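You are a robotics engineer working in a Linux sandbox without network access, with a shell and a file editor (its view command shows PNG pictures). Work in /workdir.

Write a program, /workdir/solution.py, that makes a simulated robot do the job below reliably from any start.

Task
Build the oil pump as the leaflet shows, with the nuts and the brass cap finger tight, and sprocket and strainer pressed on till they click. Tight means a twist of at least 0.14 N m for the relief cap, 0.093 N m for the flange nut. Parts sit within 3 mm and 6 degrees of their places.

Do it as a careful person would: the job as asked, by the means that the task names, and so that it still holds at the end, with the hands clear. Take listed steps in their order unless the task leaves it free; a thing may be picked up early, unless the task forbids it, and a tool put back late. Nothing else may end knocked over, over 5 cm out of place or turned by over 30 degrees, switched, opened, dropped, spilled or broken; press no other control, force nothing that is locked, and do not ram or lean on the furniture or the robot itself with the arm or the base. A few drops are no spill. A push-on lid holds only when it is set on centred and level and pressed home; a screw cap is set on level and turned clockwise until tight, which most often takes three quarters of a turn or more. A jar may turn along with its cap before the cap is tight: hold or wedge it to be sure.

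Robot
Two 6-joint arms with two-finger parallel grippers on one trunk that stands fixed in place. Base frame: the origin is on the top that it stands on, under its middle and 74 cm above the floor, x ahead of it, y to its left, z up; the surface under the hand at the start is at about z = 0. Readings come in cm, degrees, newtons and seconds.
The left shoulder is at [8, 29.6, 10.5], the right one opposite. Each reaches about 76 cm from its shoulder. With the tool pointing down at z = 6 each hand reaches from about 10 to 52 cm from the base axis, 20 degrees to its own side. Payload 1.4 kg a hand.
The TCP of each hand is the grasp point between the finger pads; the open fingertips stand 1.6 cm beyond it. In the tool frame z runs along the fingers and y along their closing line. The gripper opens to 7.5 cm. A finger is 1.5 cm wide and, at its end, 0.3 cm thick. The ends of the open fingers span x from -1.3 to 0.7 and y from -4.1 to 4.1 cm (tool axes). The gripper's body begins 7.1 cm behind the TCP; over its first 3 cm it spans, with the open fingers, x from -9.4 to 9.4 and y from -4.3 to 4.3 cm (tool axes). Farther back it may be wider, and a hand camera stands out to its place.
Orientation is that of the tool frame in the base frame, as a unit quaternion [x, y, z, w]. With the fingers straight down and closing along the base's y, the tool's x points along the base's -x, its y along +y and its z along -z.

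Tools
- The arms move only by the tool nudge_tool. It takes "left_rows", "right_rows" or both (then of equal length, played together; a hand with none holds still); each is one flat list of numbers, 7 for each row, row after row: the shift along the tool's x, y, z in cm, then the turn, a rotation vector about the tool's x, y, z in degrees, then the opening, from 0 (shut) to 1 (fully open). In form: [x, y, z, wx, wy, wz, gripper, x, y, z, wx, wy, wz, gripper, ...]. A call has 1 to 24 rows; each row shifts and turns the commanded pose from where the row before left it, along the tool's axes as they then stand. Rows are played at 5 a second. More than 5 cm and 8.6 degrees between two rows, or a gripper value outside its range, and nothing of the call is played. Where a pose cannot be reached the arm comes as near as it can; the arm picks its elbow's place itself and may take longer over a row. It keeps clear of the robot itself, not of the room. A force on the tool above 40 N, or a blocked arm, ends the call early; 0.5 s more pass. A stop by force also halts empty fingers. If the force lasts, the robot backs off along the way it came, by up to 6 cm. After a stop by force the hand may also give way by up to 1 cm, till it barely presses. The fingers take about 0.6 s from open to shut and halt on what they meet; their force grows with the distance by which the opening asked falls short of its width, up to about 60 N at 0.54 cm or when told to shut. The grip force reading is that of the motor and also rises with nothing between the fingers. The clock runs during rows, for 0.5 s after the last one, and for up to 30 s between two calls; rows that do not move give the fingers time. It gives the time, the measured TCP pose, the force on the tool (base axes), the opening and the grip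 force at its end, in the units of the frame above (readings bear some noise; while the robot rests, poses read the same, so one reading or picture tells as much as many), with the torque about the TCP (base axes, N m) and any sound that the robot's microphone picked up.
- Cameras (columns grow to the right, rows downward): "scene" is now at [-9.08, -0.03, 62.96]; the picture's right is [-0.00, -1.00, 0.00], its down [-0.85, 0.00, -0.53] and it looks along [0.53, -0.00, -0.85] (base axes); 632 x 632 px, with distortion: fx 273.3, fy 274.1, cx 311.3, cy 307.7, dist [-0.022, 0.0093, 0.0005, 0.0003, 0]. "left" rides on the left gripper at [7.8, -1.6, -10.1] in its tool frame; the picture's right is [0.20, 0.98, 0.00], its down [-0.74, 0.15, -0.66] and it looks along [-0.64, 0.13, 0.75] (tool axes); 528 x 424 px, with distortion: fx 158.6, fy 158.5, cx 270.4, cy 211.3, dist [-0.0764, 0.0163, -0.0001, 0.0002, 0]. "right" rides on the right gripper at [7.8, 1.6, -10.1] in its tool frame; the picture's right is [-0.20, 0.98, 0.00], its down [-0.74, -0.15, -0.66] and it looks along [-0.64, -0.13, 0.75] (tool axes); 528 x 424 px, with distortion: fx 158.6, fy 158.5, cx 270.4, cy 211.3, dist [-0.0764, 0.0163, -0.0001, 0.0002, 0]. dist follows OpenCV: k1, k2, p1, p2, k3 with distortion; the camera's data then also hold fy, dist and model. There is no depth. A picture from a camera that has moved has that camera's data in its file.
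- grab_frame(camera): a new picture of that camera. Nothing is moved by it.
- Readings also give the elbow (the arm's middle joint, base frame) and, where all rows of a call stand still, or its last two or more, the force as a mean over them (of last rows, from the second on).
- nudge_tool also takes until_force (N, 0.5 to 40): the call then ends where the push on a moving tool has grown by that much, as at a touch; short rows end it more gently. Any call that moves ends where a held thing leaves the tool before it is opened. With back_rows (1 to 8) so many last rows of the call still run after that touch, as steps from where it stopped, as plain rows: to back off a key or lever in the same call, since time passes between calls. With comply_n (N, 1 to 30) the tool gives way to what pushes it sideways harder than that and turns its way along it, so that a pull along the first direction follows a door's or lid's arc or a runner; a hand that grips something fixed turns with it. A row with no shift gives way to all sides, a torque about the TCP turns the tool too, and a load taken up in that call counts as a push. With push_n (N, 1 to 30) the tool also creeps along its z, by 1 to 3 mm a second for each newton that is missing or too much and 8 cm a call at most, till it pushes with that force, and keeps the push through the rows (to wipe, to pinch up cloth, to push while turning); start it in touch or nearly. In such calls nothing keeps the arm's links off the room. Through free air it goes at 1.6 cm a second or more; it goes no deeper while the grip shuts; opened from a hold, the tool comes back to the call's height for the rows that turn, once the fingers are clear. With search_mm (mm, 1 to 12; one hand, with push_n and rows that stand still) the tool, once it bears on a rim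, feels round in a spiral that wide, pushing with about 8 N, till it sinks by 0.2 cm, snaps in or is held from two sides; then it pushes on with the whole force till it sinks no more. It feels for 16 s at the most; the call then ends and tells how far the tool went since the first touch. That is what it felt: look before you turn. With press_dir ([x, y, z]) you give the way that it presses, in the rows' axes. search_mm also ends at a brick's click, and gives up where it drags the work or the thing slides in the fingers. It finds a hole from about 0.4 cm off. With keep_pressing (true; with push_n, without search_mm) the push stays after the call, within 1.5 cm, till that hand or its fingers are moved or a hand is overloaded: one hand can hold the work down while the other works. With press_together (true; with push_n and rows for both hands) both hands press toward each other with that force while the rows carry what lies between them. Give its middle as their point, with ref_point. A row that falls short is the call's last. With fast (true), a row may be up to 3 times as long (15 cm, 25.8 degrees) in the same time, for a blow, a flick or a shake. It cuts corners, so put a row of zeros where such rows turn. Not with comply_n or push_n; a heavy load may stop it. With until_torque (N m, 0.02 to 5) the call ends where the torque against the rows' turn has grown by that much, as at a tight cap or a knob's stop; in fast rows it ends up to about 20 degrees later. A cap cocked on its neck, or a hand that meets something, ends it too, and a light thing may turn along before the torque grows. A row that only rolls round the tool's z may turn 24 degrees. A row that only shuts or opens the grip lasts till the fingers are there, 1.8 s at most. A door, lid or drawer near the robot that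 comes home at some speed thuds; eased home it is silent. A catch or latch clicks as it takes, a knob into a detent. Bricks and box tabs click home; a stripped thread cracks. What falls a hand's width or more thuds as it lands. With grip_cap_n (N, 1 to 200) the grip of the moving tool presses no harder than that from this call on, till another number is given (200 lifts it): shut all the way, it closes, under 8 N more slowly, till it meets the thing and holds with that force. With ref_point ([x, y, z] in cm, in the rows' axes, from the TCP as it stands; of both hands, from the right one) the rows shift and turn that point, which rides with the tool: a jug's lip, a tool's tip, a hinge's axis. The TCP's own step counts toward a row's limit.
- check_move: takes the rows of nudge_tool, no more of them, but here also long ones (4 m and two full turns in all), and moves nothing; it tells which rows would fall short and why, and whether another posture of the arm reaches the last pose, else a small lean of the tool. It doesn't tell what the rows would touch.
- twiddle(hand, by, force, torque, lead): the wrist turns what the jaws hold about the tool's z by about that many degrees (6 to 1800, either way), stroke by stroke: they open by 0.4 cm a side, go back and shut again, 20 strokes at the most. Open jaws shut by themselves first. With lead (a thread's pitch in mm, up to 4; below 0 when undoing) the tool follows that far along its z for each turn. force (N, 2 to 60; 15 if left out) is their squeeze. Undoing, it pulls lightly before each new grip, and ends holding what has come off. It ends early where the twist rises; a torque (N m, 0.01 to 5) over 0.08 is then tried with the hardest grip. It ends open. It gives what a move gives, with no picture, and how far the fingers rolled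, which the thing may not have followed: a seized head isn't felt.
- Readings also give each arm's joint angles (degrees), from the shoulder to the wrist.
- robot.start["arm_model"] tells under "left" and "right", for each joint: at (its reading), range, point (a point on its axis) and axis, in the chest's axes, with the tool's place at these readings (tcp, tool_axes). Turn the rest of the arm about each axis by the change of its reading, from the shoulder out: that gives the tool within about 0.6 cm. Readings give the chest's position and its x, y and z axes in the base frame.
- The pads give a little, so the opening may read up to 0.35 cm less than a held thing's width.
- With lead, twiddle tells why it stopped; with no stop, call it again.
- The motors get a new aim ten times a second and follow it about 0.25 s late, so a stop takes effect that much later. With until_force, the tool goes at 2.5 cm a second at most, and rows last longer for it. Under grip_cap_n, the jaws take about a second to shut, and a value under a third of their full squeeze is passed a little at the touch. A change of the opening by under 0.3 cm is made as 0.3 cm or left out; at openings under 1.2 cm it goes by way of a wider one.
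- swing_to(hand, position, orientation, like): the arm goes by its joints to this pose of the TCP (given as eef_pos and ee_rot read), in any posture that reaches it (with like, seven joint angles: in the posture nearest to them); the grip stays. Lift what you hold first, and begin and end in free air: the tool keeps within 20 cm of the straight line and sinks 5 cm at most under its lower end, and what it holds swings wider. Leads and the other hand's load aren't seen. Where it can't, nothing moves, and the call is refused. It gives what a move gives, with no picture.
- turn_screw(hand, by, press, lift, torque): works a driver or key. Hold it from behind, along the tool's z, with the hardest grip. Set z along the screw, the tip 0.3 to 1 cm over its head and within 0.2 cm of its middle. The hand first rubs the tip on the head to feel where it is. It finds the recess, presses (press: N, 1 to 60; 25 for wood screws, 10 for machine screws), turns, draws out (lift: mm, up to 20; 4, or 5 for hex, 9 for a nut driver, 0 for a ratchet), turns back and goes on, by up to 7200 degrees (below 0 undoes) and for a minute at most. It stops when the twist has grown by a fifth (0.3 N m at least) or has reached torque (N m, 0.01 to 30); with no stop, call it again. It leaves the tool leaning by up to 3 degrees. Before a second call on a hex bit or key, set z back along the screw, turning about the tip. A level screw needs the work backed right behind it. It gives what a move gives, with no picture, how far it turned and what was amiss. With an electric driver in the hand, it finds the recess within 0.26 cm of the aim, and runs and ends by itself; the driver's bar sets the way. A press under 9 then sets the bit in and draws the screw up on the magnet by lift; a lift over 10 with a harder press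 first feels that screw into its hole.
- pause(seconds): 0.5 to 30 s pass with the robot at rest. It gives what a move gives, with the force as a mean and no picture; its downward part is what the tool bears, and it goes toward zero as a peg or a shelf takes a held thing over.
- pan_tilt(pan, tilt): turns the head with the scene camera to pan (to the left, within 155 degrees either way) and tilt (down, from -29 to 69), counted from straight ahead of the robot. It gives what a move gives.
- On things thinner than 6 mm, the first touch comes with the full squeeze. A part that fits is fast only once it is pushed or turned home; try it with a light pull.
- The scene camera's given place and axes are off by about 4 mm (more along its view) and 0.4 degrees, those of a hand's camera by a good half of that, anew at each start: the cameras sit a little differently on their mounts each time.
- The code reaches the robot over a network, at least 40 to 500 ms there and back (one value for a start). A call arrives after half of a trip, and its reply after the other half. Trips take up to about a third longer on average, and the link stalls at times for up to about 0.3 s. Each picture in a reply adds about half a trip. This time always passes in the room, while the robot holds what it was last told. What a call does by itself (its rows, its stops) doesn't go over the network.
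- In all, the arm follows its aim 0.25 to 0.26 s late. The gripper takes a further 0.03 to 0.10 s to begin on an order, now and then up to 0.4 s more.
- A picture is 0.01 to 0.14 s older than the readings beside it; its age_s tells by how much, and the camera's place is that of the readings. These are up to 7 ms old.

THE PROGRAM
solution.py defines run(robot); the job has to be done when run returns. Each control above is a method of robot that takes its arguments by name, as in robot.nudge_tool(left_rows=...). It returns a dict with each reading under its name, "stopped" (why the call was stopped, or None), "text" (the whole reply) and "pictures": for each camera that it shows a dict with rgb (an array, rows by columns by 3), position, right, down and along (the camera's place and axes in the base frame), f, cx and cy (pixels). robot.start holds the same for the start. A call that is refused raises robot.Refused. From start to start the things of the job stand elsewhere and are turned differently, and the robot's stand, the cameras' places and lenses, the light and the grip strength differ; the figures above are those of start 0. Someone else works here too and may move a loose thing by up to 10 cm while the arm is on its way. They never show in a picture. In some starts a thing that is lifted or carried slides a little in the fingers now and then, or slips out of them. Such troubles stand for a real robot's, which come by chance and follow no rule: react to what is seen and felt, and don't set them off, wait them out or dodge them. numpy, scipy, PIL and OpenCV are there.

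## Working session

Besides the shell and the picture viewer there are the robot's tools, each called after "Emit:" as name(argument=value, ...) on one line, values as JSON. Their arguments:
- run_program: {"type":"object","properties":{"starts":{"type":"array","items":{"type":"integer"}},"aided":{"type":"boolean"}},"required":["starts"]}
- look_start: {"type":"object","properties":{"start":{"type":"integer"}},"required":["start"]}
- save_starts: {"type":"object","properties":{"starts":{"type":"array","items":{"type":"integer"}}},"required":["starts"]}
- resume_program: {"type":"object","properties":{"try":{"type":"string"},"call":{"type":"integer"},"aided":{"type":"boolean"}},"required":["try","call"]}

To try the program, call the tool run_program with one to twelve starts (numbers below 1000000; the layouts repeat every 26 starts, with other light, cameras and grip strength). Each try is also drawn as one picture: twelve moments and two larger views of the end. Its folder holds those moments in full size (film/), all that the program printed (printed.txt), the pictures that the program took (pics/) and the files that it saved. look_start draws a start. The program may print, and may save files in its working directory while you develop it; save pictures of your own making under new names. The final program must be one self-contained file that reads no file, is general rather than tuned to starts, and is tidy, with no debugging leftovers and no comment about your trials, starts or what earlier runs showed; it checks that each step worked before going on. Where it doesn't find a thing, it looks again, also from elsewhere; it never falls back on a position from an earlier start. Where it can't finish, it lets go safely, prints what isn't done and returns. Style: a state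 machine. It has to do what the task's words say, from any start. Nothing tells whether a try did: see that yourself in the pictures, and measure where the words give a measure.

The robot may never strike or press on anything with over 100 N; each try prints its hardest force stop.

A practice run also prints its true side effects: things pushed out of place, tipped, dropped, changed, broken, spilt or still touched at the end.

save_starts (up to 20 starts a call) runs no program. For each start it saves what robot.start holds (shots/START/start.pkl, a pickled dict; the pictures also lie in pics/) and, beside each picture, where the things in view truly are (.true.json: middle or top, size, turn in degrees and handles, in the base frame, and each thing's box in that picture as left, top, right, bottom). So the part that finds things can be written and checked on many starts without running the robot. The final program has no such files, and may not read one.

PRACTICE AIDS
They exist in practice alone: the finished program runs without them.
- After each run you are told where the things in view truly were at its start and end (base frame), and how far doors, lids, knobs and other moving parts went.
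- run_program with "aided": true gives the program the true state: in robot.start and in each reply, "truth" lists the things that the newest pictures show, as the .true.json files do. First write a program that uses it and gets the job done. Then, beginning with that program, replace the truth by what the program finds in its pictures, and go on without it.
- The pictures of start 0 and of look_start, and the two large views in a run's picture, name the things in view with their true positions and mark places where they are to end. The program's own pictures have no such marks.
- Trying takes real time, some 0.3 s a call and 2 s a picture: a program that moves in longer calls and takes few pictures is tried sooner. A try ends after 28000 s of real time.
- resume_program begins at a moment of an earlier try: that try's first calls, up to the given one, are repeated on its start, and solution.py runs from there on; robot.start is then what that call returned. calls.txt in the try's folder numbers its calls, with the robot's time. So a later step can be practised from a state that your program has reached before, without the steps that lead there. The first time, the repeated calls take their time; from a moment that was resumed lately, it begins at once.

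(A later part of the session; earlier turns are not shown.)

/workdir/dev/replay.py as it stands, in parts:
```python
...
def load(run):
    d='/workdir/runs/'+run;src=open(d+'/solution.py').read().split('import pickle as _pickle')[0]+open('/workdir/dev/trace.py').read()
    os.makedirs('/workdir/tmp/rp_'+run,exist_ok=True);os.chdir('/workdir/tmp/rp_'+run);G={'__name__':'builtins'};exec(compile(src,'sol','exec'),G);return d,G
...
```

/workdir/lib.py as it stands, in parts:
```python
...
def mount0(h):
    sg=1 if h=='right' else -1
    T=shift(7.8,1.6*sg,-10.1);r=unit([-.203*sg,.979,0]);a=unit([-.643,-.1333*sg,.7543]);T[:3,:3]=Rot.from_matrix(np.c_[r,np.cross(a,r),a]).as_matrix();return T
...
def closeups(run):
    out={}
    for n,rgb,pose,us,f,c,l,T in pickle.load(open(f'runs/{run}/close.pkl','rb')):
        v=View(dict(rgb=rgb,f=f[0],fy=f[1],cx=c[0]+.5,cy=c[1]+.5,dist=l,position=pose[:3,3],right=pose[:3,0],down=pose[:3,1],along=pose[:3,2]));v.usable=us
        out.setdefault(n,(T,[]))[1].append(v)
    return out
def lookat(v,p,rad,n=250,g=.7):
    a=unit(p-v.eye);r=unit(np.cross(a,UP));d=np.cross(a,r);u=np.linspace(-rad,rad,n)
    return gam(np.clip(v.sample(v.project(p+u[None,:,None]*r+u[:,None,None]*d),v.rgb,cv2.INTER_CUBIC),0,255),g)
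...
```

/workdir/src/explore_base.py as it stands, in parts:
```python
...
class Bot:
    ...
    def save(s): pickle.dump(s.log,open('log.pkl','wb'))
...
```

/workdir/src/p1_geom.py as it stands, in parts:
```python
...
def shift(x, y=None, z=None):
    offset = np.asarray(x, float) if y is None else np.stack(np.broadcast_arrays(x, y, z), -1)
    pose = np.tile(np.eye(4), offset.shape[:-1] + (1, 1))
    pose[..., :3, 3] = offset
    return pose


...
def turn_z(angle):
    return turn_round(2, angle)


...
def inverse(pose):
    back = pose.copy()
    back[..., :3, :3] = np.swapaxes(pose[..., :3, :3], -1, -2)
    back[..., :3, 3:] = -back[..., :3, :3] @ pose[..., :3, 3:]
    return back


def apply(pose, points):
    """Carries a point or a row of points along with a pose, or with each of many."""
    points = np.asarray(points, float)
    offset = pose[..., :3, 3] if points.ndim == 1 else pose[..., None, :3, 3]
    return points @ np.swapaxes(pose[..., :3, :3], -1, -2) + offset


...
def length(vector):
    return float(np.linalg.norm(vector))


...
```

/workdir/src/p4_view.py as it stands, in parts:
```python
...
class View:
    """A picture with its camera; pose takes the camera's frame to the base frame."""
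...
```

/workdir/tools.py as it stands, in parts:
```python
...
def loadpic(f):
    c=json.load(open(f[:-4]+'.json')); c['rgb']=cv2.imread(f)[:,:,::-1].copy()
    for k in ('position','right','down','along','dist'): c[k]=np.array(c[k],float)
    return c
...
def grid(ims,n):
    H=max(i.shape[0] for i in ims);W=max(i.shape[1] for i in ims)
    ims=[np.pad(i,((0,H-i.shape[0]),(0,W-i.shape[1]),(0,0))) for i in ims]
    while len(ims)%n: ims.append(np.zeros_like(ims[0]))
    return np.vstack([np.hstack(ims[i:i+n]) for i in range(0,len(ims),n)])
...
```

View /workdir/runs/045_start1040/film.png

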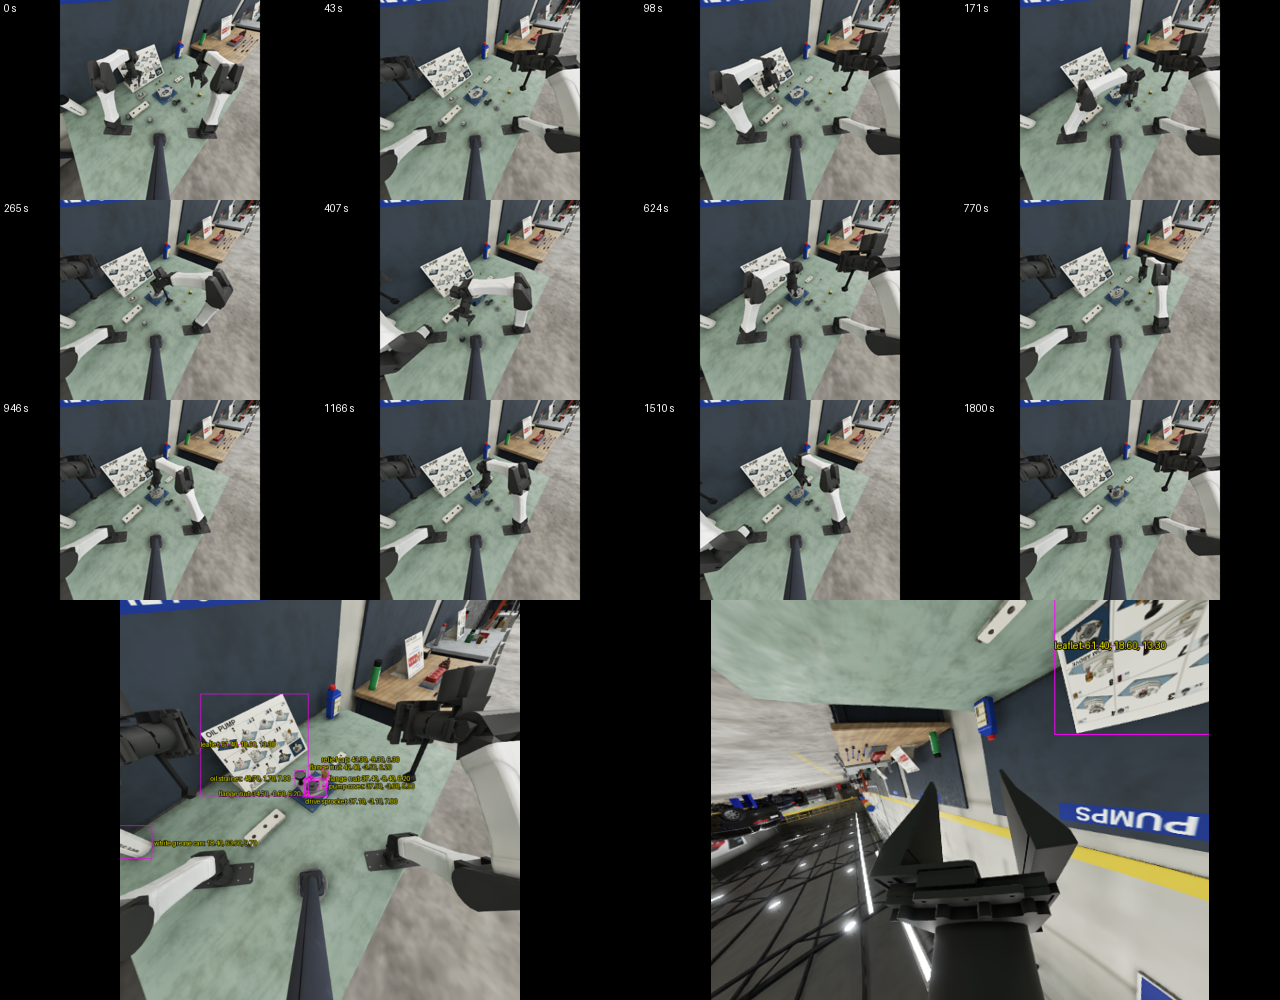

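```bash
cd /workdir && sed -n 2029,2598p solution.py
```

```text
# ---------------------------------------------------------------------------
# Handling: taking, setting down, setting in, pressing and screwing
# ---------------------------------------------------------------------------

HOVER, EMPTY_GRIP = 0.3, 0.25
GUIDED_DEPTH, HEIGHT_TOLERANCE, ON_AXIS = 0.25, 0.22, 0.9
FEELING_FORCE, SLIDING_FORCE = 12.0, 4.0
RUNNING_SQUEEZE, RUNNING_TORQUE, FULL_SQUEEZE = 25, 0.15, 60
# Two rounds of tries to get a part in: shifted along the camera's view and across it (cm), and turned.
PECKS = (((0, 0, 0), (0, 0, 1), (0.17, 0, -1), (-0.17, 0, 2)),
         ((0, 0, 0), (0.34, 0, 0.5), (-0.34, 0, 0), (0, 0.15, 0), (0, -0.15, 0)))
PADS = shift(pad_point(0.25))
# How far a part may have moved between the pads: along the tool's axes (cm), and about its x and y (degrees).
HELD_FAST, SLID, SWUNG = (0.1, 0.03, 0.07, 0.3, 1), (0.3, 0.03, 0.3, 0.4, 2), (0.08, 0.03, 0.08, 0.4, 5)


class Fitter:
    def __init__(self, bench, lookout):
        self.bench, self.lookout = bench, lookout

    def find_again(self, arm, thing, view):
        """Finds a part anew in a near view; gives the frame and the doubt with which it was looked for."""
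        pivot = resting_pivot(*thing.shape)
        out_of_level = np.diag(arm.doubt_about(pivot)) * (0, 0, 1, 1, 1, 0)
        doubt = resting_doubt(thing.kind, thing.pose, 0.3, 3) + np.diag(out_of_level)
        found = best_fit(thing.solid, [thing.pose], view, doubt, pivot, self.bench.shapes(thing))
        if found.support < 0.6 * thing.support:
            raise Setback(f"the {thing.kind.name} is no longer where it was seen")
        thing.pose = found.pose
        return pivot, doubt

    def slide(self, thing, touch):
        """Slides a part over the bench under the tips of the shut fingers."""
        arm, way = touch.arm, (touch.target - thing.pose)[:3, 3]
        arm.opening = touch.opening
        self.bench.travel(arm, backed_off(thing.pose @ touch.tool))
        self.find_again(arm, thing, arm.look())
        arm.move(shift(0, 0, HOVER) @ thing.pose @ touch.tool, pace=1)
        arm.settle(shift(0, 0, HOVER) @ thing.pose @ touch.tool, 0.15, 3)
        with contextlib.suppress(FellShort):
            for _ in range(3):
                arm.bear_down(FINGERTIP, SLIDING_FORCE + min(self.bench.setbacks, 5))
        arm.move(shift(way) @ arm.goal, pace=0.5)
        thing.pose = touch.target
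        arm.relax()
        arm.move(LIFT @ arm.goal, pace=1)

    def take(self, thing, grasp):
        """Goes in to a part with two looks on the way, grips it and lifts it."""
        arm = grasp.arm
        arm.opening = grasp.opening
        self.bench.travel(arm, backed_off(thing.pose @ grasp.tool))
        far = arm.look()
        pivot, doubt = self.find_again(arm, thing, far)
        arm.move(backed_off(thing.pose @ grasp.tool, 1.2), pace=1.5)
        thing.pose = fit(*thing.shape, [far, arm.look()], doubt + covariance((0, 0, 0.12, 0, 0, 0)),
                         pivot, self.bench.shapes(thing), (3, 2, 1.5, 1.5)).pose
        self.grip(thing, grasp, unit(far.eye - thing.middle))
        self.bench.loose.remove(thing)
        arm.move(LIFT @ arm.goal, pace=1)

    def grip(self, thing, grasp, line_of_sight):
        """Shuts the hand on a part; where it meets a wider place lower down, the part is nearer than it seemed."""
        arm = grasp.arm
        for nearer in (0, 0.25, 0.25):
            if nearer:
                arm.set_opening(grasp.opening)
                thing.pose = shift(nearer * line_of_sight) @ thing.pose
            arm.move(thing.pose @ grasp.tool, pace=1)
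            arm.settle(thing.pose @ grasp.tool, 0.07, 3)
            arm.set_opening(0, grip_cap_n=thing.kind.squeeze)
            if arm.width - grasp.width < 0.15:
                break
        if not -0.32 < arm.width - grasp.width < 0.15:
            raise Setback(f"the grip on the {thing.kind.name} reads {arm.width} cm instead of {grasp.width} cm")
        slip = (inverse(arm.pose) @ thing.pose @ grasp.tool @ PADS - PADS)[:3, 3]
        thing.pose = shift(slip * (1, 0, 1)) @ inverse(grasp.tool)
        arm.load = thing

    def regrip(self, thing):
        """Takes hold again of a part that stands in its seat. Gives the grasp."""
        grasp = (choose_grasp(self.bench, thing, Errand(thing.pose[None], sure=True), self.bench.arms)
                 or choose_grasp(self.bench, thing, Errand(thing.pose[None]), self.bench.arms))
        if grasp is None:
            raise Setback(f"no hand has room to grip the {thing.kind.name} again")
        arm = grasp.arm
        arm.opening = grasp.opening
        self.bench.travel(arm, backed_off(thing.pose @ grasp.tool))
        self.lookout.look(arm)
        arm.settle(backed_off(thing.pose @ grasp.tool), 0.15, 2)
        self.grip(thing, grasp, UP)
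        self.bench.fixed.remove(thing)
        return grasp

    def fit_load(self, arm, view, pose, doubt=None):
        """The fit, in the tool frame, of the part in the hand: close to a pose there, or within a wider doubt of it."""
        if arm.width < EMPTY_GRIP:
            raise Setback(f"the {arm.load.kind.name} has slipped out")
        tool = view.pose @ inverse(arm.mount)
        solid, spin, others = arm.load.solid, 1.0 if arm.load.kind.period else 0.3, self.bench.shapes()
        if doubt:
            found = best_fit(solid, [tool @ pose], view, (*doubt, spin), tool @ PADS, others, 1500)
        else:
            found = fit(solid, tool @ pose, [view], (*HELD_FAST, spin), tool @ PADS, others, (3, 2, 1.5, 1.5))
        found.pose = inverse(tool) @ found.pose
        return found

    def look_at_load(self, arm, view):
        """Finds how the part sits in the fingers; tells whether the view leaves no doubt about that."""
        kept, slid = (self.fit_load(arm, view, arm.load.pose, doubt) for doubt in (None, SLID))
        gain = (slid.support - kept.support) * (min(kept.count, slid.count) > 40)
        arm.load.pose = slid.pose if gain > 0.08 and slid.support > 0.55 else kept.pose
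        return kept.count <= 40 or (gain < 0.05 and kept.support > 0.45)

    def find_load(self, arm):
        """Looks at the part in the hand and, where it may have slid or swung, again before another background."""
        pose, views = arm.load.pose, [self.lookout.look(arm)]
        if self.look_at_load(arm, views[0]):
            return
        arm.move(LIFT @ arm.goal @ shift(0, 1, 0), pace=1.5)
        views.append(self.lookout.look(arm))
        guesses_ = [(0.0, pose)] + [(0.04, self.fit_load(arm, view, pose, SLID).pose) for view in views]
        guesses_ += [(0.14, self.fit_load(arm, views[1], PADS @ turn_y(swing) @ inverse(PADS) @ pose, SWUNG).pose)
                     for swing in (-26, -12, 12, 26)]
        options = []
        for handicap, guess in guesses_:
            first, second = (self.fit_load(arm, view, guess) for view in views)
            if not handicap or second.count > 40:
                options.append((math.sqrt(first.support * second.support) - handicap, second.pose))
        arm.load.pose = max(options, key=lambda option: option[0])[1]

    def bring(self, arm, pose):
        """Brings the part in the hand to a pose nearby."""
        tool = pose @ inverse(arm.load.pose)
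        arm.move(tool, pace=1.5)
        arm.settle(tool, point=arm.load.pose[:3, 3])

    def lower(self, arm, pose, lag=0.9):
        """Lets the part in the hand down, straight through a pose, till the hand trails its goal by lag."""
        for _ in range(14):
            trailing = (arm.pose - arm.goal)[:3, 3]
            if trailing[2] > lag or (trailing[2] > 0 and length(trailing) > 1.2):
                return
            miss = pose[:3, 3] - arm.load_pose[:3, 3]
            in_the_air = trailing[2] < lag / 2 and length(trailing) < 0.8 and miss[2] < 0.1
            arm.move(shift(*miss[:2] * in_the_air / 2, -lag / 2) @ arm.goal)
        raise Setback(f"the {arm.load.kind.name} met nothing on its way down")

    def push(self, arm, step, limit):
        """Bears down on the part, harder whenever it does not give, up to a limit or till it clicks."""
        force = 5.0
        for _ in range(25):
            before = arm.pose[2, 3]
            arm.bear_down(arm.load.pose[:3, 3], force)
            force += 3 * (before - arm.pose[2, 3] < 0.2)
            if force > limit or (step.clicks and arm.heard_click):
                break
        arm.bear_down(arm.load.pose[:3, 3], 2)

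    def seen_foot(self, arm):
        """Where the part's foot is, going by a picture of it and the pump body, since the arm bends under load."""
        view, body = arm.look(), self.bench.body
        found = fit(BODY, body.pose, [view], (0.15, 0.15, 0.15, 0.6, 0.6, 0.6), shift(arm.pose[:3, 3]),
                    self.bench.shapes(body) + [(arm.load.solid, arm.load_pose)], (5, 4, 3, 2, 1.5, 1.5))
        if found.support > 0.45 and found.count > 40:
            view.pose = body.pose @ inverse(found.pose) @ view.pose
        self.look_at_load(arm, view)
        return (view.pose @ inverse(arm.mount) @ arm.load.pose)[:3, 3]

    def let_go(self, arm, thing, width):
        """Opens the hand as far as there is room, without leaving it wedged, and draws it back."""
        opening = free_opening(self.bench, arm, arm.pose, width, thing) or width + 0.6
        arm.load = None
        arm.set_opening(min(opening, width + 1.2))
        if arm.width < arm.opening - 0.4:
            arm.set_opening(arm.width - 0.12)
        self.draw_back(arm)

    def draw_back(self, arm, rise=STAND_OFF):
        """Takes the hand away along its fingers, or else upward, as far as the arm allows."""
        for share in (1, 0.6, 0.3):
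            for pose in (backed_off(arm.goal, rise * share), shift(0, 0, rise * share) @ arm.goal)[bool(arm.load):]:
                if ease(arm.joints_at(pose)) > 0:
                    with contextlib.suppress(FellShort):
                        return arm.move(pose, pace=1)

    def set_down(self, grasp):
        """Lays the part in the hand on the bench: as planned or, if it has slid too far for that, as it hangs."""
        arm, thing, pose = grasp.arm, grasp.arm.load, grasp.target
        joints = arm.joints_at(pose @ inverse(thing.pose))
        if not (ease(joints) > 2 and self.bench.clearance(arm, joints, grasp.width)[0] > -0.1):
            pose = thing.solid.on_bench(pose @ grasp.tool @ thing.pose)
        self.bench.travel(arm, shift(0, 0, 1.0) @ pose @ inverse(thing.pose))
        self.look_at_load(arm, arm.look())
        self.bring(arm, shift(0, 0, HOVER) @ pose)
        self.lower(arm, pose, 0.5)
        arm.relax()
        thing.pose = pose
        self.bench.loose.append(thing)
        self.let_go(arm, thing, arm.width)

    def let_down(self, arm):
        """The last resort: lets the part in the hand down right where it is, and opens the hand."""
        with contextlib.suppress(Setback):
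            if arm.width > EMPTY_GRIP:
                self.lower(arm, arm.load_pose)
        with contextlib.suppress(Setback):
            self.let_go(arm, arm.load, arm.width)

    def set_in(self, arm, step, seat):
        """Sets the part in the hand onto its seat."""
        def above(height):
            return shift(0, 0, height - step.home) @ seat

        self.bench.travel(arm, above(step.clear + 0.8) @ inverse(arm.load.pose))
        arm.heard_click, force = False, FEELING_FORCE
        for pecks in PECKS:
            if pecks is not PECKS[0]:
                self.bring(arm, above(step.clear + 0.8))
            self.find_load(arm)
            if step.clear > step.mouth:
                self.bring(arm, above(step.clear + HOVER))
            for along, across, spin in pecks:
                aside = apply(turn_z(bearing(arm.pose[:3, 1])), (across, along, 0))
                mouth = shift(aside) @ above(step.mouth) @ turn_z(spin * (8 if step.kind is SHORT else 0.5))
                foot = self.peck(arm, step, mouth, min(force, step.force))
                is_in = foot[2] < step.deep and length((foot - seat[:3, 3])[:2]) < ON_AXIS
                if is_in and (not step.pitch or self.start_thread(arm)):
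                    return
                force += 2
        raise Setback(f"the {step.kind.name} does not go in")

    def peck(self, arm, step, mouth, force):
        """Lowers the part through a pose and pushes: with a force, and once it is guided, harder. Gives its foot."""
        self.bring(arm, shift(0, 0, HOVER) @ mouth)
        self.look_at_load(arm, self.lookout.look(arm))
        arm.settle(shift(0, 0, HOVER) @ mouth @ inverse(arm.load.pose), point=arm.load.pose[:3, 3])
        self.lower(arm, mouth)
        foot = self.seen_foot(arm)
        for guided in (False, True):
            if foot[2] > step.rest + HEIGHT_TOLERANCE / 2 and (foot[2] < step.mouth - GUIDED_DEPTH) == guided:
                self.push(arm, step, step.force if guided else force)
                foot = self.seen_foot(arm)
        return foot

    def start_thread(self, arm):
        """Gives the part in the hand its first turn under a light push; tells whether it then stands a light pull."""
        arm.bear_down(arm.load.pose[:3, 3], 6)
        foot = arm.load_pose[:3, 3]
        arm.move(*(turn_about(foot, -angle * UP) @ arm.goal for angle in np.linspace(0, FIRST_TURN, 12)))
        arm.relax()
        low = arm.pose
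        arm.move(shift(0, 0, 1.4) @ low, pace=0.5)
        held = arm.pose[2, 3] - low[2, 3] < 0.7
        if held:
            arm.move(low, pace=0.5)
        return held

    def see_seated(self, arm, thing, *other_poses):
        """The fit of a part on its seat, seen from where the hand is, or None if it does not show."""
        doubt = (0.05, 0.05, 0.25, 0.5, 0.5, min(thing.kind.period / 5, 3 if thing.kind is LID else 15) + 0.01)
        view, others = self.lookout.look(arm), self.bench.shapes(thing)
        found = best_fit(thing.solid, [thing.pose, *other_poses], view, doubt, others=others, tries=1500)
        return found if found.support > 0.42 and found.count > 25 else None

    def look_over(self, arm, thing, seat):
        """The lowest fit of a part on its seat, seen from other sides too unless it shows at home; or None."""
        fits, eyes = [], []
        while arm:
            found = self.see_seated(arm, thing, shift(0, 0, seat[2, 3] - thing.pose[2, 3]) @ thing.pose)
            if found and found.pose[2, 3] > seat[2, 3] - 0.3:
                fits.append(found)
            eyes.append(apply(arm.pose, arm.mount[:3, 3]))
            enough = len(eyes) > 3 or any(found.pose[2, 3] < seat[2, 3] + HEIGHT_TOLERANCE for found in fits)
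            arm = None if enough else self.lookout.face(thing.middle, self.bench.arms, eyes)
        return min(fits, key=lambda found: found.pose[2, 3], default=None)

    def screw(self, step, thing, seat):
        """Runs a part down its thread till its twist stops two strokes in a row. Gives the grasp that did it."""
        grasp, least, most = choose_turning(self.bench, thing, seat)
        arm, sweep = grasp.arm, min((most - least - 10) // 60 * 60, 180)
        first, last = (least + most + sweep) / 2, (least + most - sweep) / 2

        def tool(heading, rise):
            return shift(0, 0, rise) @ seat @ turn_z(heading) @ grasp.tool

        def swing(start, end, rise, pace, **options):
            arm.move(*tool(np.linspace(start, end, int(abs(end - start) / pace) + 2)[1:], rise), **options)

        def look():
            seen = straying(thing.pose, (self.see_seated(arm, thing) or thing).pose)
            thing.pose = thing.pose @ shift(0, 0, seen[2]) @ turn_z(seen[5] * (abs(seen[5]) > 10))

        def on_flats():
            return first + 5 - (first + 5 - bearing((inverse(seat) @ thing.pose)[:3, 0])) % 60

        arm.opening, slowly, stopped, misses = grasp.opening, False, False, 0
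        self.bench.travel(arm, tool(on_flats(), TURNING_STAND_OFF))
        look()
        arm.move(tool(on_flats(), TURNING_STAND_OFF))
        for stroke in range(int(12 * 360 / sweep)):
            start, rise = on_flats(), max(thing.pose[2, 3] - step.home, 0.0)
            slowly |= rise < (step.pitch / 2 if stroke else HEIGHT_TOLERANCE)
            arm.move(tool(start, rise), pace=1)
            arm.settle(tool(start, rise), 0.12, 2)
            arm.set_opening(0, grip_cap_n=FULL_SQUEEZE if slowly else RUNNING_SQUEEZE)
            if not 0.85 * grasp.width < arm.width < 1.35 * grasp.width:
                misses += 1
                if misses > 2:
                    raise Setback(f"the {step.kind.name} is not on its thread")
                arm.set_opening(grasp.opening)
                look()
                continue
            try:
                if slowly:
                    swing(start, last, rise - 0.1, 4, until_torque=step.torque)
                else:
                    swing(start, last, rise - 0.3, 22, fast=True, until_torque=RUNNING_TORQUE)
                stopped = False
            except Tightened:
                if stopped:
                    thing.pose = shift(0, 0, rise) @ seat @ turn_z(straying(tool(0, 0), arm.pose)[5])
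                    self.let_go(arm, thing, grasp.opening - 0.6)
                    return grasp
                slowly = stopped = True
            end = last + wrap(difference(tool(last, 0), arm.pose)[5] - 90) + 90
            thing.pose = shift(0, 0, rise - step.pitch * (start - end) / 360) @ seat @ turn_z(end)
            arm.opening = grasp.opening
            arm.move(tool(end, rise), tool(end, rise))
            swing(end, on_flats(), rise, 22, fast=True)
            if slowly or stroke % 2:
                look()
        raise Setback(f"the {step.kind.name} does not get tight")


# ---------------------------------------------------------------------------
# The state machine
# ---------------------------------------------------------------------------

SETBACKS_ALLOWED, GRASPS_TRIED = 12, 8


class State(Enum):
    GET_READY = auto()
    SEARCH = auto()
    INSPECT = auto()
    SLIDE = auto()
    TAKE = auto()
    SET_DOWN = auto()
    SET_IN = auto()
    PRESS = auto()
    LET_GO = auto()
    SCREW = auto()
    CHECK = auto()
    REGRIP = auto()
    RECOVER = auto()
    FINISH = auto()
    DONE = auto()


class Job:
    """Each state has a method of its name that does its work and gives the next state."""

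    def __init__(self, robot):
        readings = dict(robot.start)
        self.robot = robot
        self.bench = Bench([Arm(robot, readings, name) for name in SIDE])
        self.lookout = Lookout(robot, self.bench)
        self.fitter = Fitter(self.bench, self.lookout)
        self.to_do = list(STEPS)
        self.thing = self.grasp = self.taken_from = self.seat = None
        self.proven = self.felt_for = False

    def run(self):
        state = State.GET_READY
        while state is not State.DONE and self.bench.setbacks < 2 * SETBACKS_ALLOWED:
            try:
                state = getattr(self, state.name.lower())()
            except Exception as trouble:
                print(f"Setback in {state.name}: {trouble}")
                self.bench.setbacks += 1
                state = State.RECOVER
        for arm in self.bench.arms:
            if arm.load:
                self.fitter.let_down(arm)
        print("Not done: " + ", ".join(step.kind.name for step in self.to_do) if self.to_do else "The pump is built.")

    @property
    def step(self):
        return self.to_do[0]

    @property
    def arm(self):
        return self.grasp.arm

    def seats(self):
        """The poses in which the step's part may end."""
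        body, headings = self.bench.body.pose, np.array(ALL_ROUND)
        if self.step.kind is LID:
            headings = np.zeros(1)
        elif self.step.kind is SHORT:
            mate = next(thing for thing in self.bench.fixed if thing.kind is LONG)
            headings = np.arange(SHORT.period / 2, 360, SHORT.period) - bearing((inverse(body) @ mate.pose)[:3, 0])
        return body @ shift(*self.step.place, self.step.home) @ turn_z(headings)

    def kinds_to_do(self):
        return [step.kind for step in self.to_do]

    def planners(self, things):
        """Yields things, each with a way to choose a grasp for some arms: to its seat, or to a better place."""
        for sure, choose, thing in itertools.product((True, False), (choose_grasp, choose_relay), things):
            if not (sure and choose is choose_relay and self.bench.setbacks > SETBACKS_ALLOWED / 2):
                yield thing, partial(choose, self.bench, thing, Errand(self.seats(), self.step.stations, sure))
        for thing in things:
            yield thing, partial(choose_slide, self.bench, thing)

    def plan(self, things, arms):
        """The first plan that works out for any of the things that is of the step's kind."""
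        things = [thing for thing in things if thing.kind is self.step.kind]
        for arm in arms:
            arm.shunned = []
        for thing, choose in self.planners(things):
            for grasp in itertools.islice(iter(partial(choose, arms), None), GRASPS_TRIED):
                grasp.arm.opening = grasp.opening
                if self.bench.has_way(grasp.arm, thing.pose @ grasp.tool):
                    return thing, grasp
                grasp.arm.shunned.append(grasp.arm.joints_at(thing.pose @ grasp.tool))
        return None, None

    def is_in_seat(self):
        """Whether the part in the hand is deep in its seat or, if it has just slipped out, may have dropped in."""
        foot = self.arm.load_pose[:3, 3]
        height = self.step.deep if self.arm.width > EMPTY_GRIP else self.step.clear + 2 * HOVER
        return foot[2] < height and length((foot - self.seats()[0, :3, 3])[:2]) < ON_AXIS

    def get_ready(self):
        for arm in self.bench.arms:
            heading = turn_z(arm.joints[0] * arm.side)
            over_bench = shift(*arm_root(arm.side)[:2], 13) @ heading @ shift(17, 0, 0) @ turn_y(5) @ POINTING_DOWN
            arm.follow([joints_for(arm.side, over_bench)])
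            arm.renew_aim()
            arm.find_camera()
            arm.follow([np.r_[arm.aim[0], DRAWN_IN[1:]], PARKED])
        self.lookout.find_fixtures()
        for arm in self.bench.arms:
            self.lookout.walk_round_body(arm)
        return State.SEARCH

    def search(self):
        if self.lookout.in_doubt([self.step.kind]):
            self.lookout.search(self.kinds_to_do())
        if self.lookout.missing([self.step.kind]):
            self.bench.setbacks += SETBACKS_ALLOWED // 3
            raise Setback(f"the {self.step.kind.name} is not to be found")
        return State.INSPECT

    def inspect(self):
        things = sorted((thing for thing in self.bench.loose if thing.kind is self.step.kind),
                        key=lambda thing: -thing.support)
        first = self.bench.setbacks // 3 % len(things)
        things = things[first:] + things[:first]
        arms = self.lookout.keenest(things[0].middle, self.bench.arms) if self.bench.setbacks % 2 else self.bench.arms
        thing, grasp = self.plan(things, arms)
        arm, parts = self.lookout.inspect((thing or things[0]).middle, [grasp.arm] if grasp else self.bench.arms,
                                          self.kinds_to_do())
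        self.thing, self.grasp = self.plan(parts, [arm] if arm else [])
        if self.grasp is None:
            raise Setback(f"there is no {self.step.kind.name} to be gripped where it was seen")
        if self.grasp.width:
            return State.TAKE
        _, grasp = self.plan(parts, [other for other in self.bench.arms if other is not arm])
        if grasp and grasp.width:
            raise Setback(f"only the other hand can grip the {self.step.kind.name}")
        return State.SLIDE

    def slide(self):
        self.fitter.slide(self.thing, self.grasp)
        self.bench.setbacks += 1
        return State.SEARCH

    def take(self):
        self.taken_from = self.thing.pose
        self.fitter.take(self.thing, self.grasp)
        for_seat = length(self.grasp.target[:3, 3] - self.seats()[0, :3, 3]) < 0.1
        return State.SET_IN if for_seat else State.SET_DOWN

    def set_down(self):
        self.fitter.set_down(self.grasp)
        self.bench.setbacks += 1
        return State.SEARCH if self.bench.setbacks <= SETBACKS_ALLOWED else State.FINISH

    def set_in(self):
        self.seat, self.proven, self.felt_for = self.grasp.target, False, False
        self.fitter.set_in(self.arm, self.step, self.seat)
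        return State.PRESS if self.step.clicks and not self.arm.heard_click else State.LET_GO

    def press(self):
        self.fitter.push(self.arm, self.step, self.step.force)
        return State.LET_GO

    def let_go(self):
        self.proven |= self.step.clicks and self.arm.heard_click
        self.arm.relax()
        left = straying(self.seat, self.arm.load_pose)
        self.thing.pose = self.seat @ shift(0, 0, max(left[2], 0)) @ turn_z(left[5])
        self.bench.fixed.append(self.thing)
        self.fitter.let_go(self.arm, self.thing, self.grasp.width)
        return State.SCREW if self.step.pitch else State.CHECK

    def screw(self):
        self.felt_for = True
        self.grasp = self.fitter.screw(self.step, self.thing, self.seat)
        self.proven = True
        return State.CHECK

    def check(self):
        """A step is done when its part is down on its seat and has clicked, is tight, or else is seen or felt there."""
        step, found = self.step, self.fitter.look_over(self.arm, self.thing, self.seat)
        if self.felt_for and not self.proven and not (found and found.support > PLAIN_SUPPORT):
            self.lookout.search(self.kinds_to_do())
            if step.kind not in self.lookout.missing(self.kinds_to_do()):
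                self.bench.fixed.remove(self.thing)
                raise Setback(f"the {step.kind.name} has come off its seat")
        if found:
            seen = straying(self.seat, found.pose)
            self.thing.pose = self.seat @ shift(0, 0, max(seen[2], 0)) @ turn_z(seen[5])
            self.proven |= not (step.pitch or step.clicks)
        if self.thing.pose[2, 3] > step.home + HEIGHT_TOLERANCE or not self.proven:
            self.bench.setbacks += 2
            if self.bench.setbacks > SETBACKS_ALLOWED:
                return State.FINISH
            return State.SCREW if step.pitch else State.REGRIP
        self.thing.pose[2, 3] = step.home
        self.to_do.pop(0)
        self.thing, self.bench.setbacks = None, 0
        return State.SEARCH if self.to_do else State.FINISH

    def regrip(self):
        self.felt_for = True
        self.grasp = self.fitter.regrip(self.thing)
        self.proven |= not self.step.clicks
        self.arm.heard_click = False
        return State.PRESS

    def recover(self):
        if self.bench.body is None:
            return State.GET_READY if self.bench.setbacks < 3 else State.DONE
        for arm in self.bench.arms:
            if arm.load and self.is_in_seat():
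                return State.LET_GO
            if not arm.is_parked:
                arm.relax()
                if arm.load is None or arm.width < EMPTY_GRIP:
                    arm.load = None
                    arm.set_opening(arm.width + 1.0)
                self.fitter.draw_back(arm)
            if arm.load:
                self.grasp.target = choose_place(self.bench, self.grasp, self.taken_from)
                return State.SET_DOWN
        if not self.to_do or self.bench.setbacks > SETBACKS_ALLOWED:
            return State.FINISH
        return State.CHECK if self.thing in self.bench.fixed else State.SEARCH

    def finish(self):
        self.bench.park()
        return State.DONE


def run(robot):
    Job(robot).run()
```

```bash
cd /workdir && python3 dev/sheet.py 045 tmp/sheet045.png 1036:42.4,15.6,-135 1037:39.0,-14.0,-90 1038:44.6,-10.6,-45 1039:38.9,5.0,-135 1040:37.5,-3.6,-45 1041:49.5,15.5,-135 1042:42.4,8.5,-135 1043:34.0,1.0,-90 1044:39.0,36.1,-90 1045:39.0,6.1,-90 1058:39.0,41.1,-90 1059:39.0,41.1,-90 && cmp solution.py runs/045_start1059/solution.py && echo same
```

```text
same
```

View /workdir/tmp/sheet045.png

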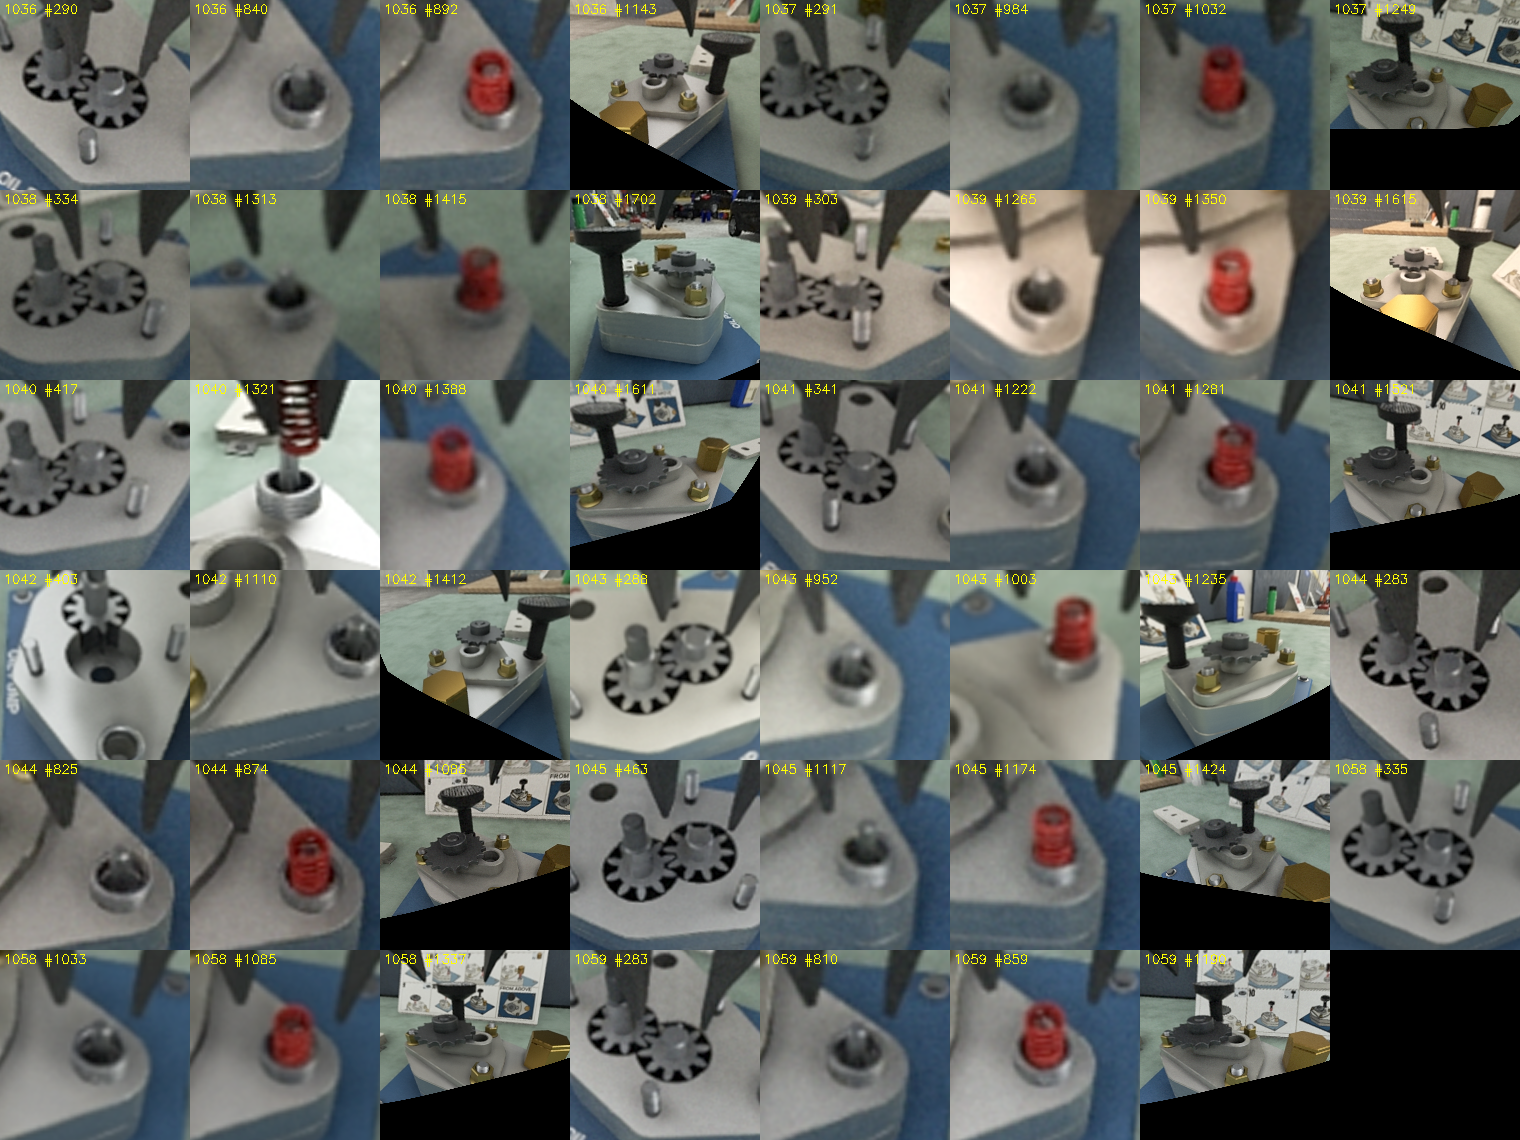

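```bash
cd /workdir && cat > tmp/near.py <<'E'
import sys; sys.path.insert(0,'/workdir')
from lib import *
s,c=sys.argv[1].split(':'); x,y,yaw=map(float,c.split(',')); B=shift(x,y,0)@turn_z(yaw)@shift(1.05,0,0)
lo,hi=int(sys.argv[3]),int(sys.argv[4])
fs=sorted(glob.glob(f'runs/045_start{s}/pics/*.png'),key=lambda f:int(f.split('/')[-1].split('_')[0]))
rows=[]
for f in fs:
    h=f.split('_')[-1][:-4]; n=int(f.split('/')[-1].split('_')[0])
    if h=='scene' or not lo<=n<=hi: continue
    c=json.load(open(f[:-4]+'.json')); T=shift(c['position']); T[:3,:3]=np.c_[c['right'],c['down'],c['along']]
    tool=inverse(B)@T@inverse(mount0(h)); p=tool[:3,3]
    hit=p+tool[:3,2]*(7-p[2])/min(tool[2,2],-.1)
    if p[2]<17 and length(hit[:2]-(1,0))<9.5:
        im=np.ascontiguousarray(lookat(View(loadpic(f)),apply(B,(*hit[:2],6)),5.5,128,.8)); cv2.putText(im,f"#{n}",(3,13),0,.42,(255,255,0)); rows.append(im)
print(len(rows)); save(sys.argv[2],grid(rows,12))
E
python3 tmp/near.py 1042:42.4,8.5,-135 tmp/n1042.png 250 1500; python3 tmp/near.py 1040:37.5,-3.6,-45 tmp/n1040.png 200 1400
```

```text
99
94
```

View /workdir/tmp/n1042.png

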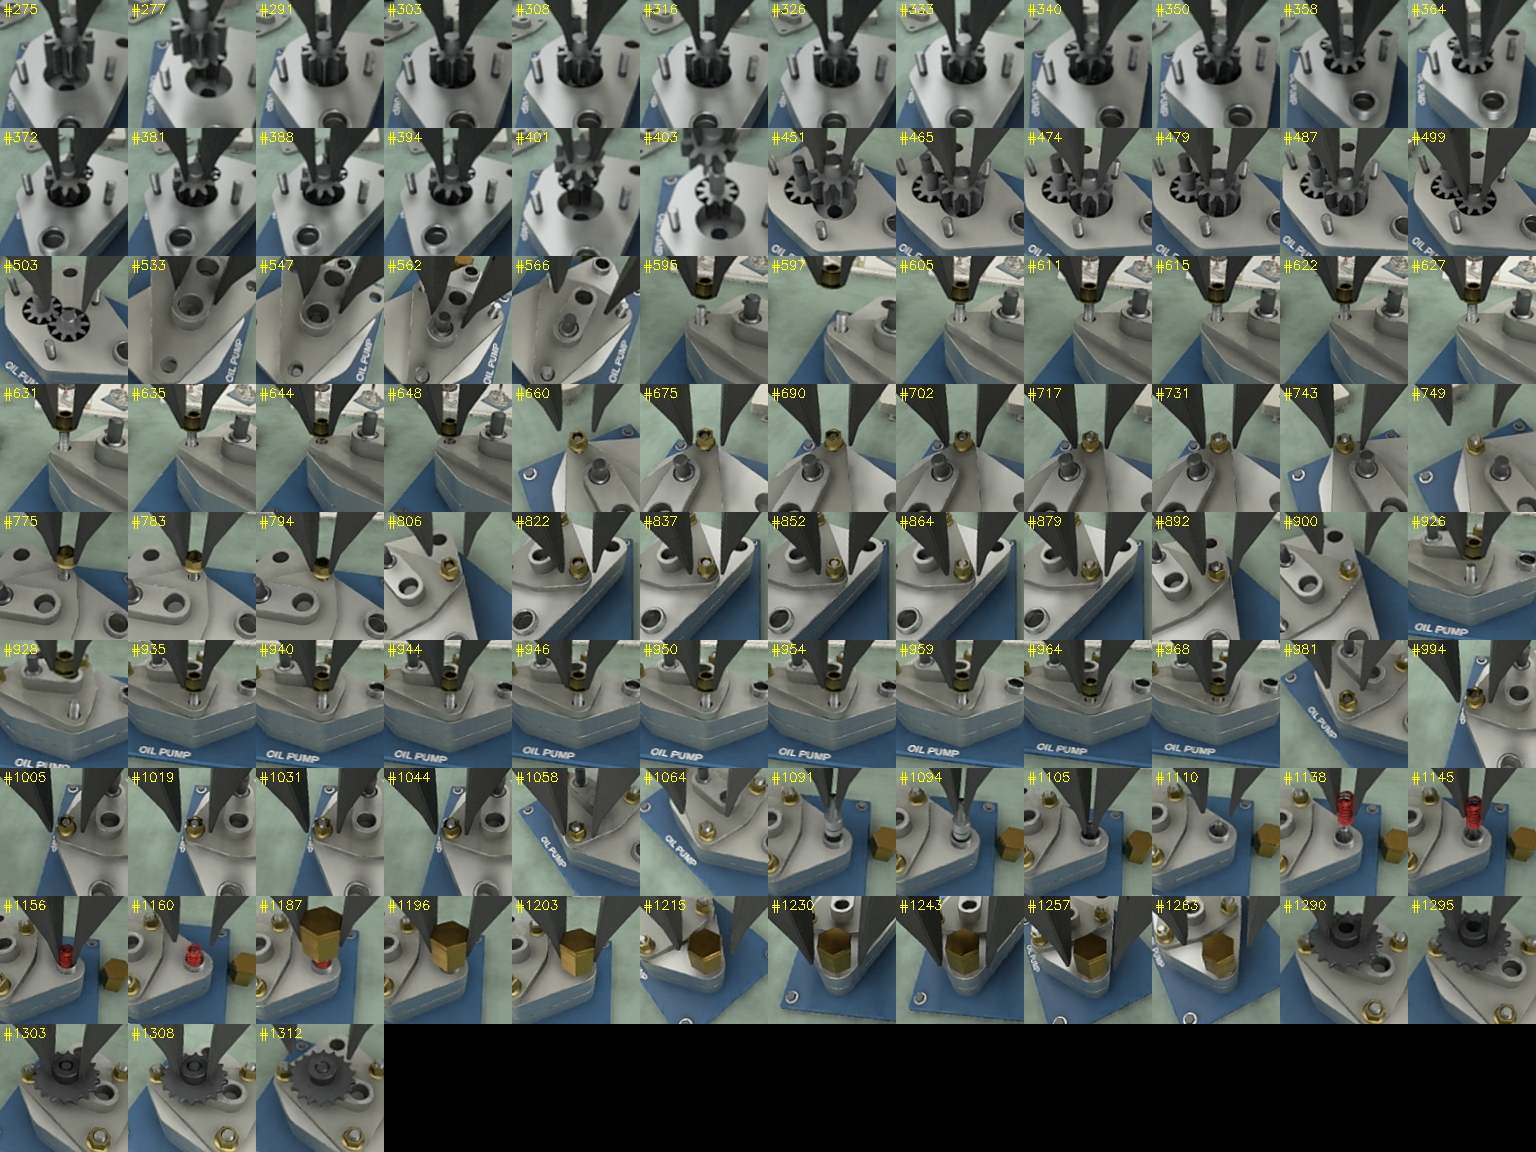

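View /workdir/tmp/n1040.png

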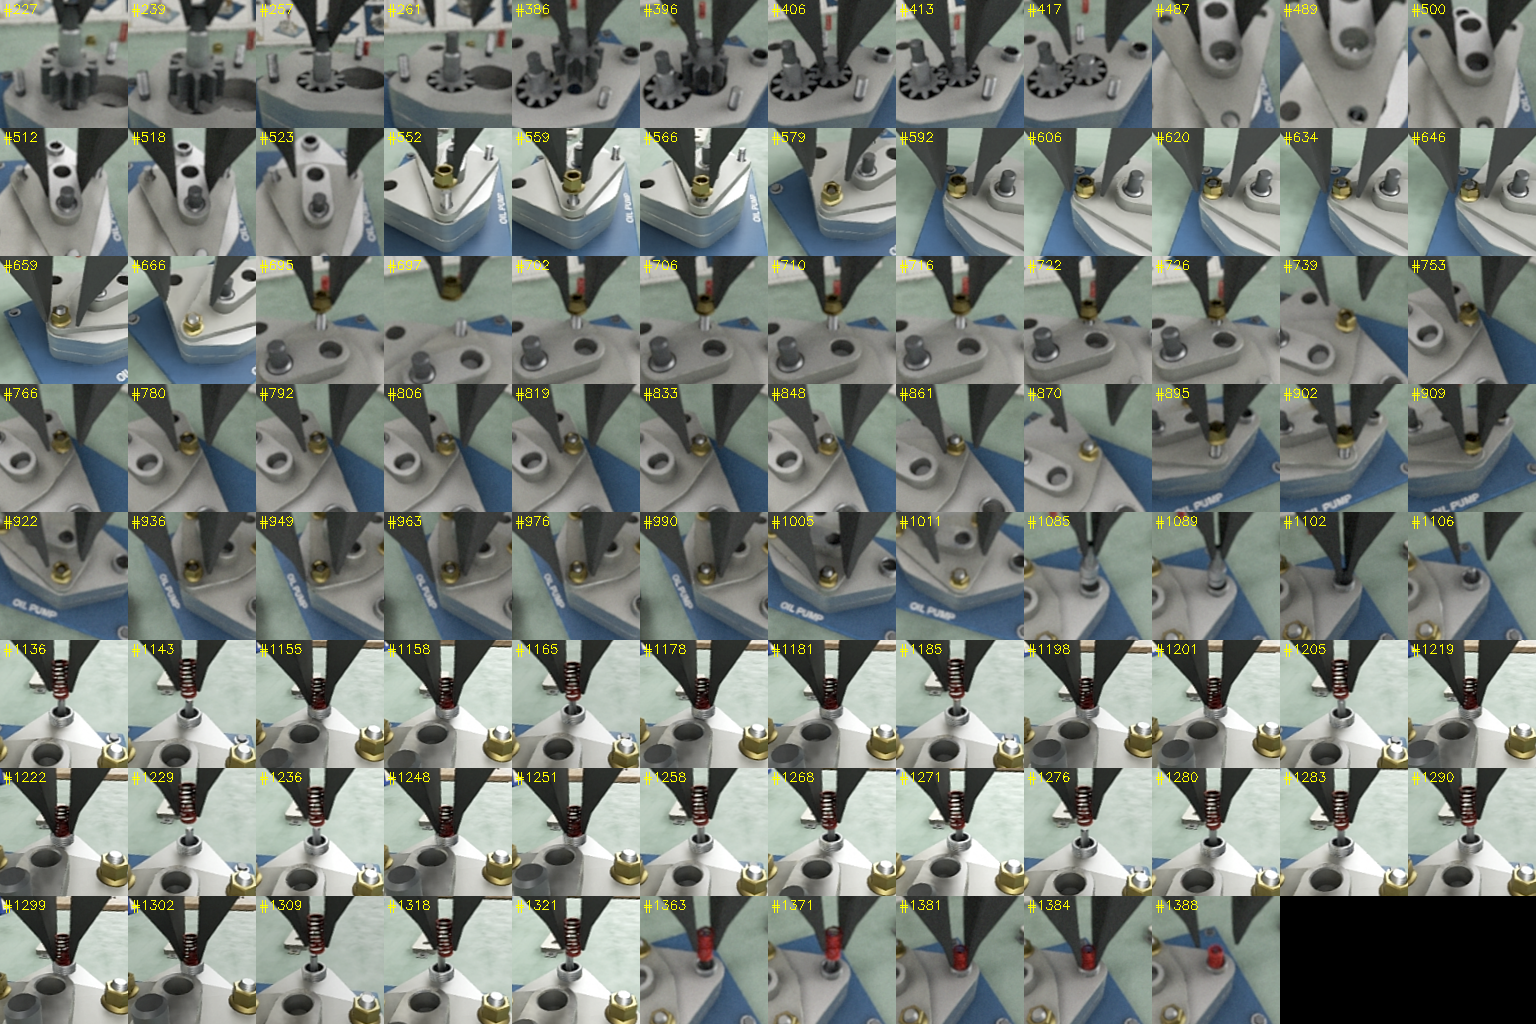

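```bash
cd /workdir && ls runs/045_start1040/pics | grep scene.png | sort -n | tr '\n' ' '; python3 - <<'E'
import glob,cv2,numpy as np
fs=sorted(glob.glob('runs/045_start1040/pics/*.png'),key=lambda f:int(f.split('/')[-1].split('_')[0]))
ims=[]
for f in fs:
    n=int(f.split('/')[-1].split('_')[0])
    if 261<n<=386:
        im=cv2.resize(cv2.imread(f),(300,240)); cv2.putText(im,f.split('/')[-1][:-4],(3,14),0,.5,(0,255,255)); ims.append(im)
while len(ims)%5: ims.append(ims[0]*0)
cv2.imwrite('tmp/d1040.png',np.vstack([np.hstack(ims[i:i+5]) for i in range(0,len(ims),5)])); print(len(ims))
E
sed -n 1,25p solution.py; grep -n "torque=" solution.py
```

```text
000_scene.png 025_scene.png 027_scene.png 065_scene.png 297_scene.png 25
"""Builds the oil pump in the leaflet's order: both gears, the cover, three nuts, the relief valve's piston,
spring and cap, the sprocket and the strainer.

The parts are found, and their poses measured, by fitting models of their shapes to the edges in the cameras'
pictures. The same fits of the pump body tell each arm how far its hand lies off its readings. A state machine
(Job, at the end) takes each part through the same states: search, inspect, take, set in, press or screw, check.
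A step that does not work out is a setback, after which the part is looked for anew.
"""

import contextlib
import itertools
import math
import re
from collections import Counter
from dataclasses import dataclass
from enum import Enum, auto
from functools import cached_property, lru_cache, partial

import cv2
import numpy as np
from scipy import ndimage
from scipy.spatial import ConvexHull, cKDTree
from scipy.spatial.transform import Rotation


623:         *(Step(FLANGE_NUT, stud, 6.95, 6.95, 6.7, 6.35, 5.6, pitch=0.125, torque=0.2) for stud in STUDS),
626:         Step(RELIEF_CAP, VALVE, 7.3, 5.7, 5.72, 5.5, 4.83, pitch=0.15, torque=0.3),
2344:                    swing(start, last, rise - 0.1, 4, until_torque=step.torque)
2346:                    swing(start, last, rise - 0.3, 22, fast=True, until_torque=RUNNING_TORQUE)
```

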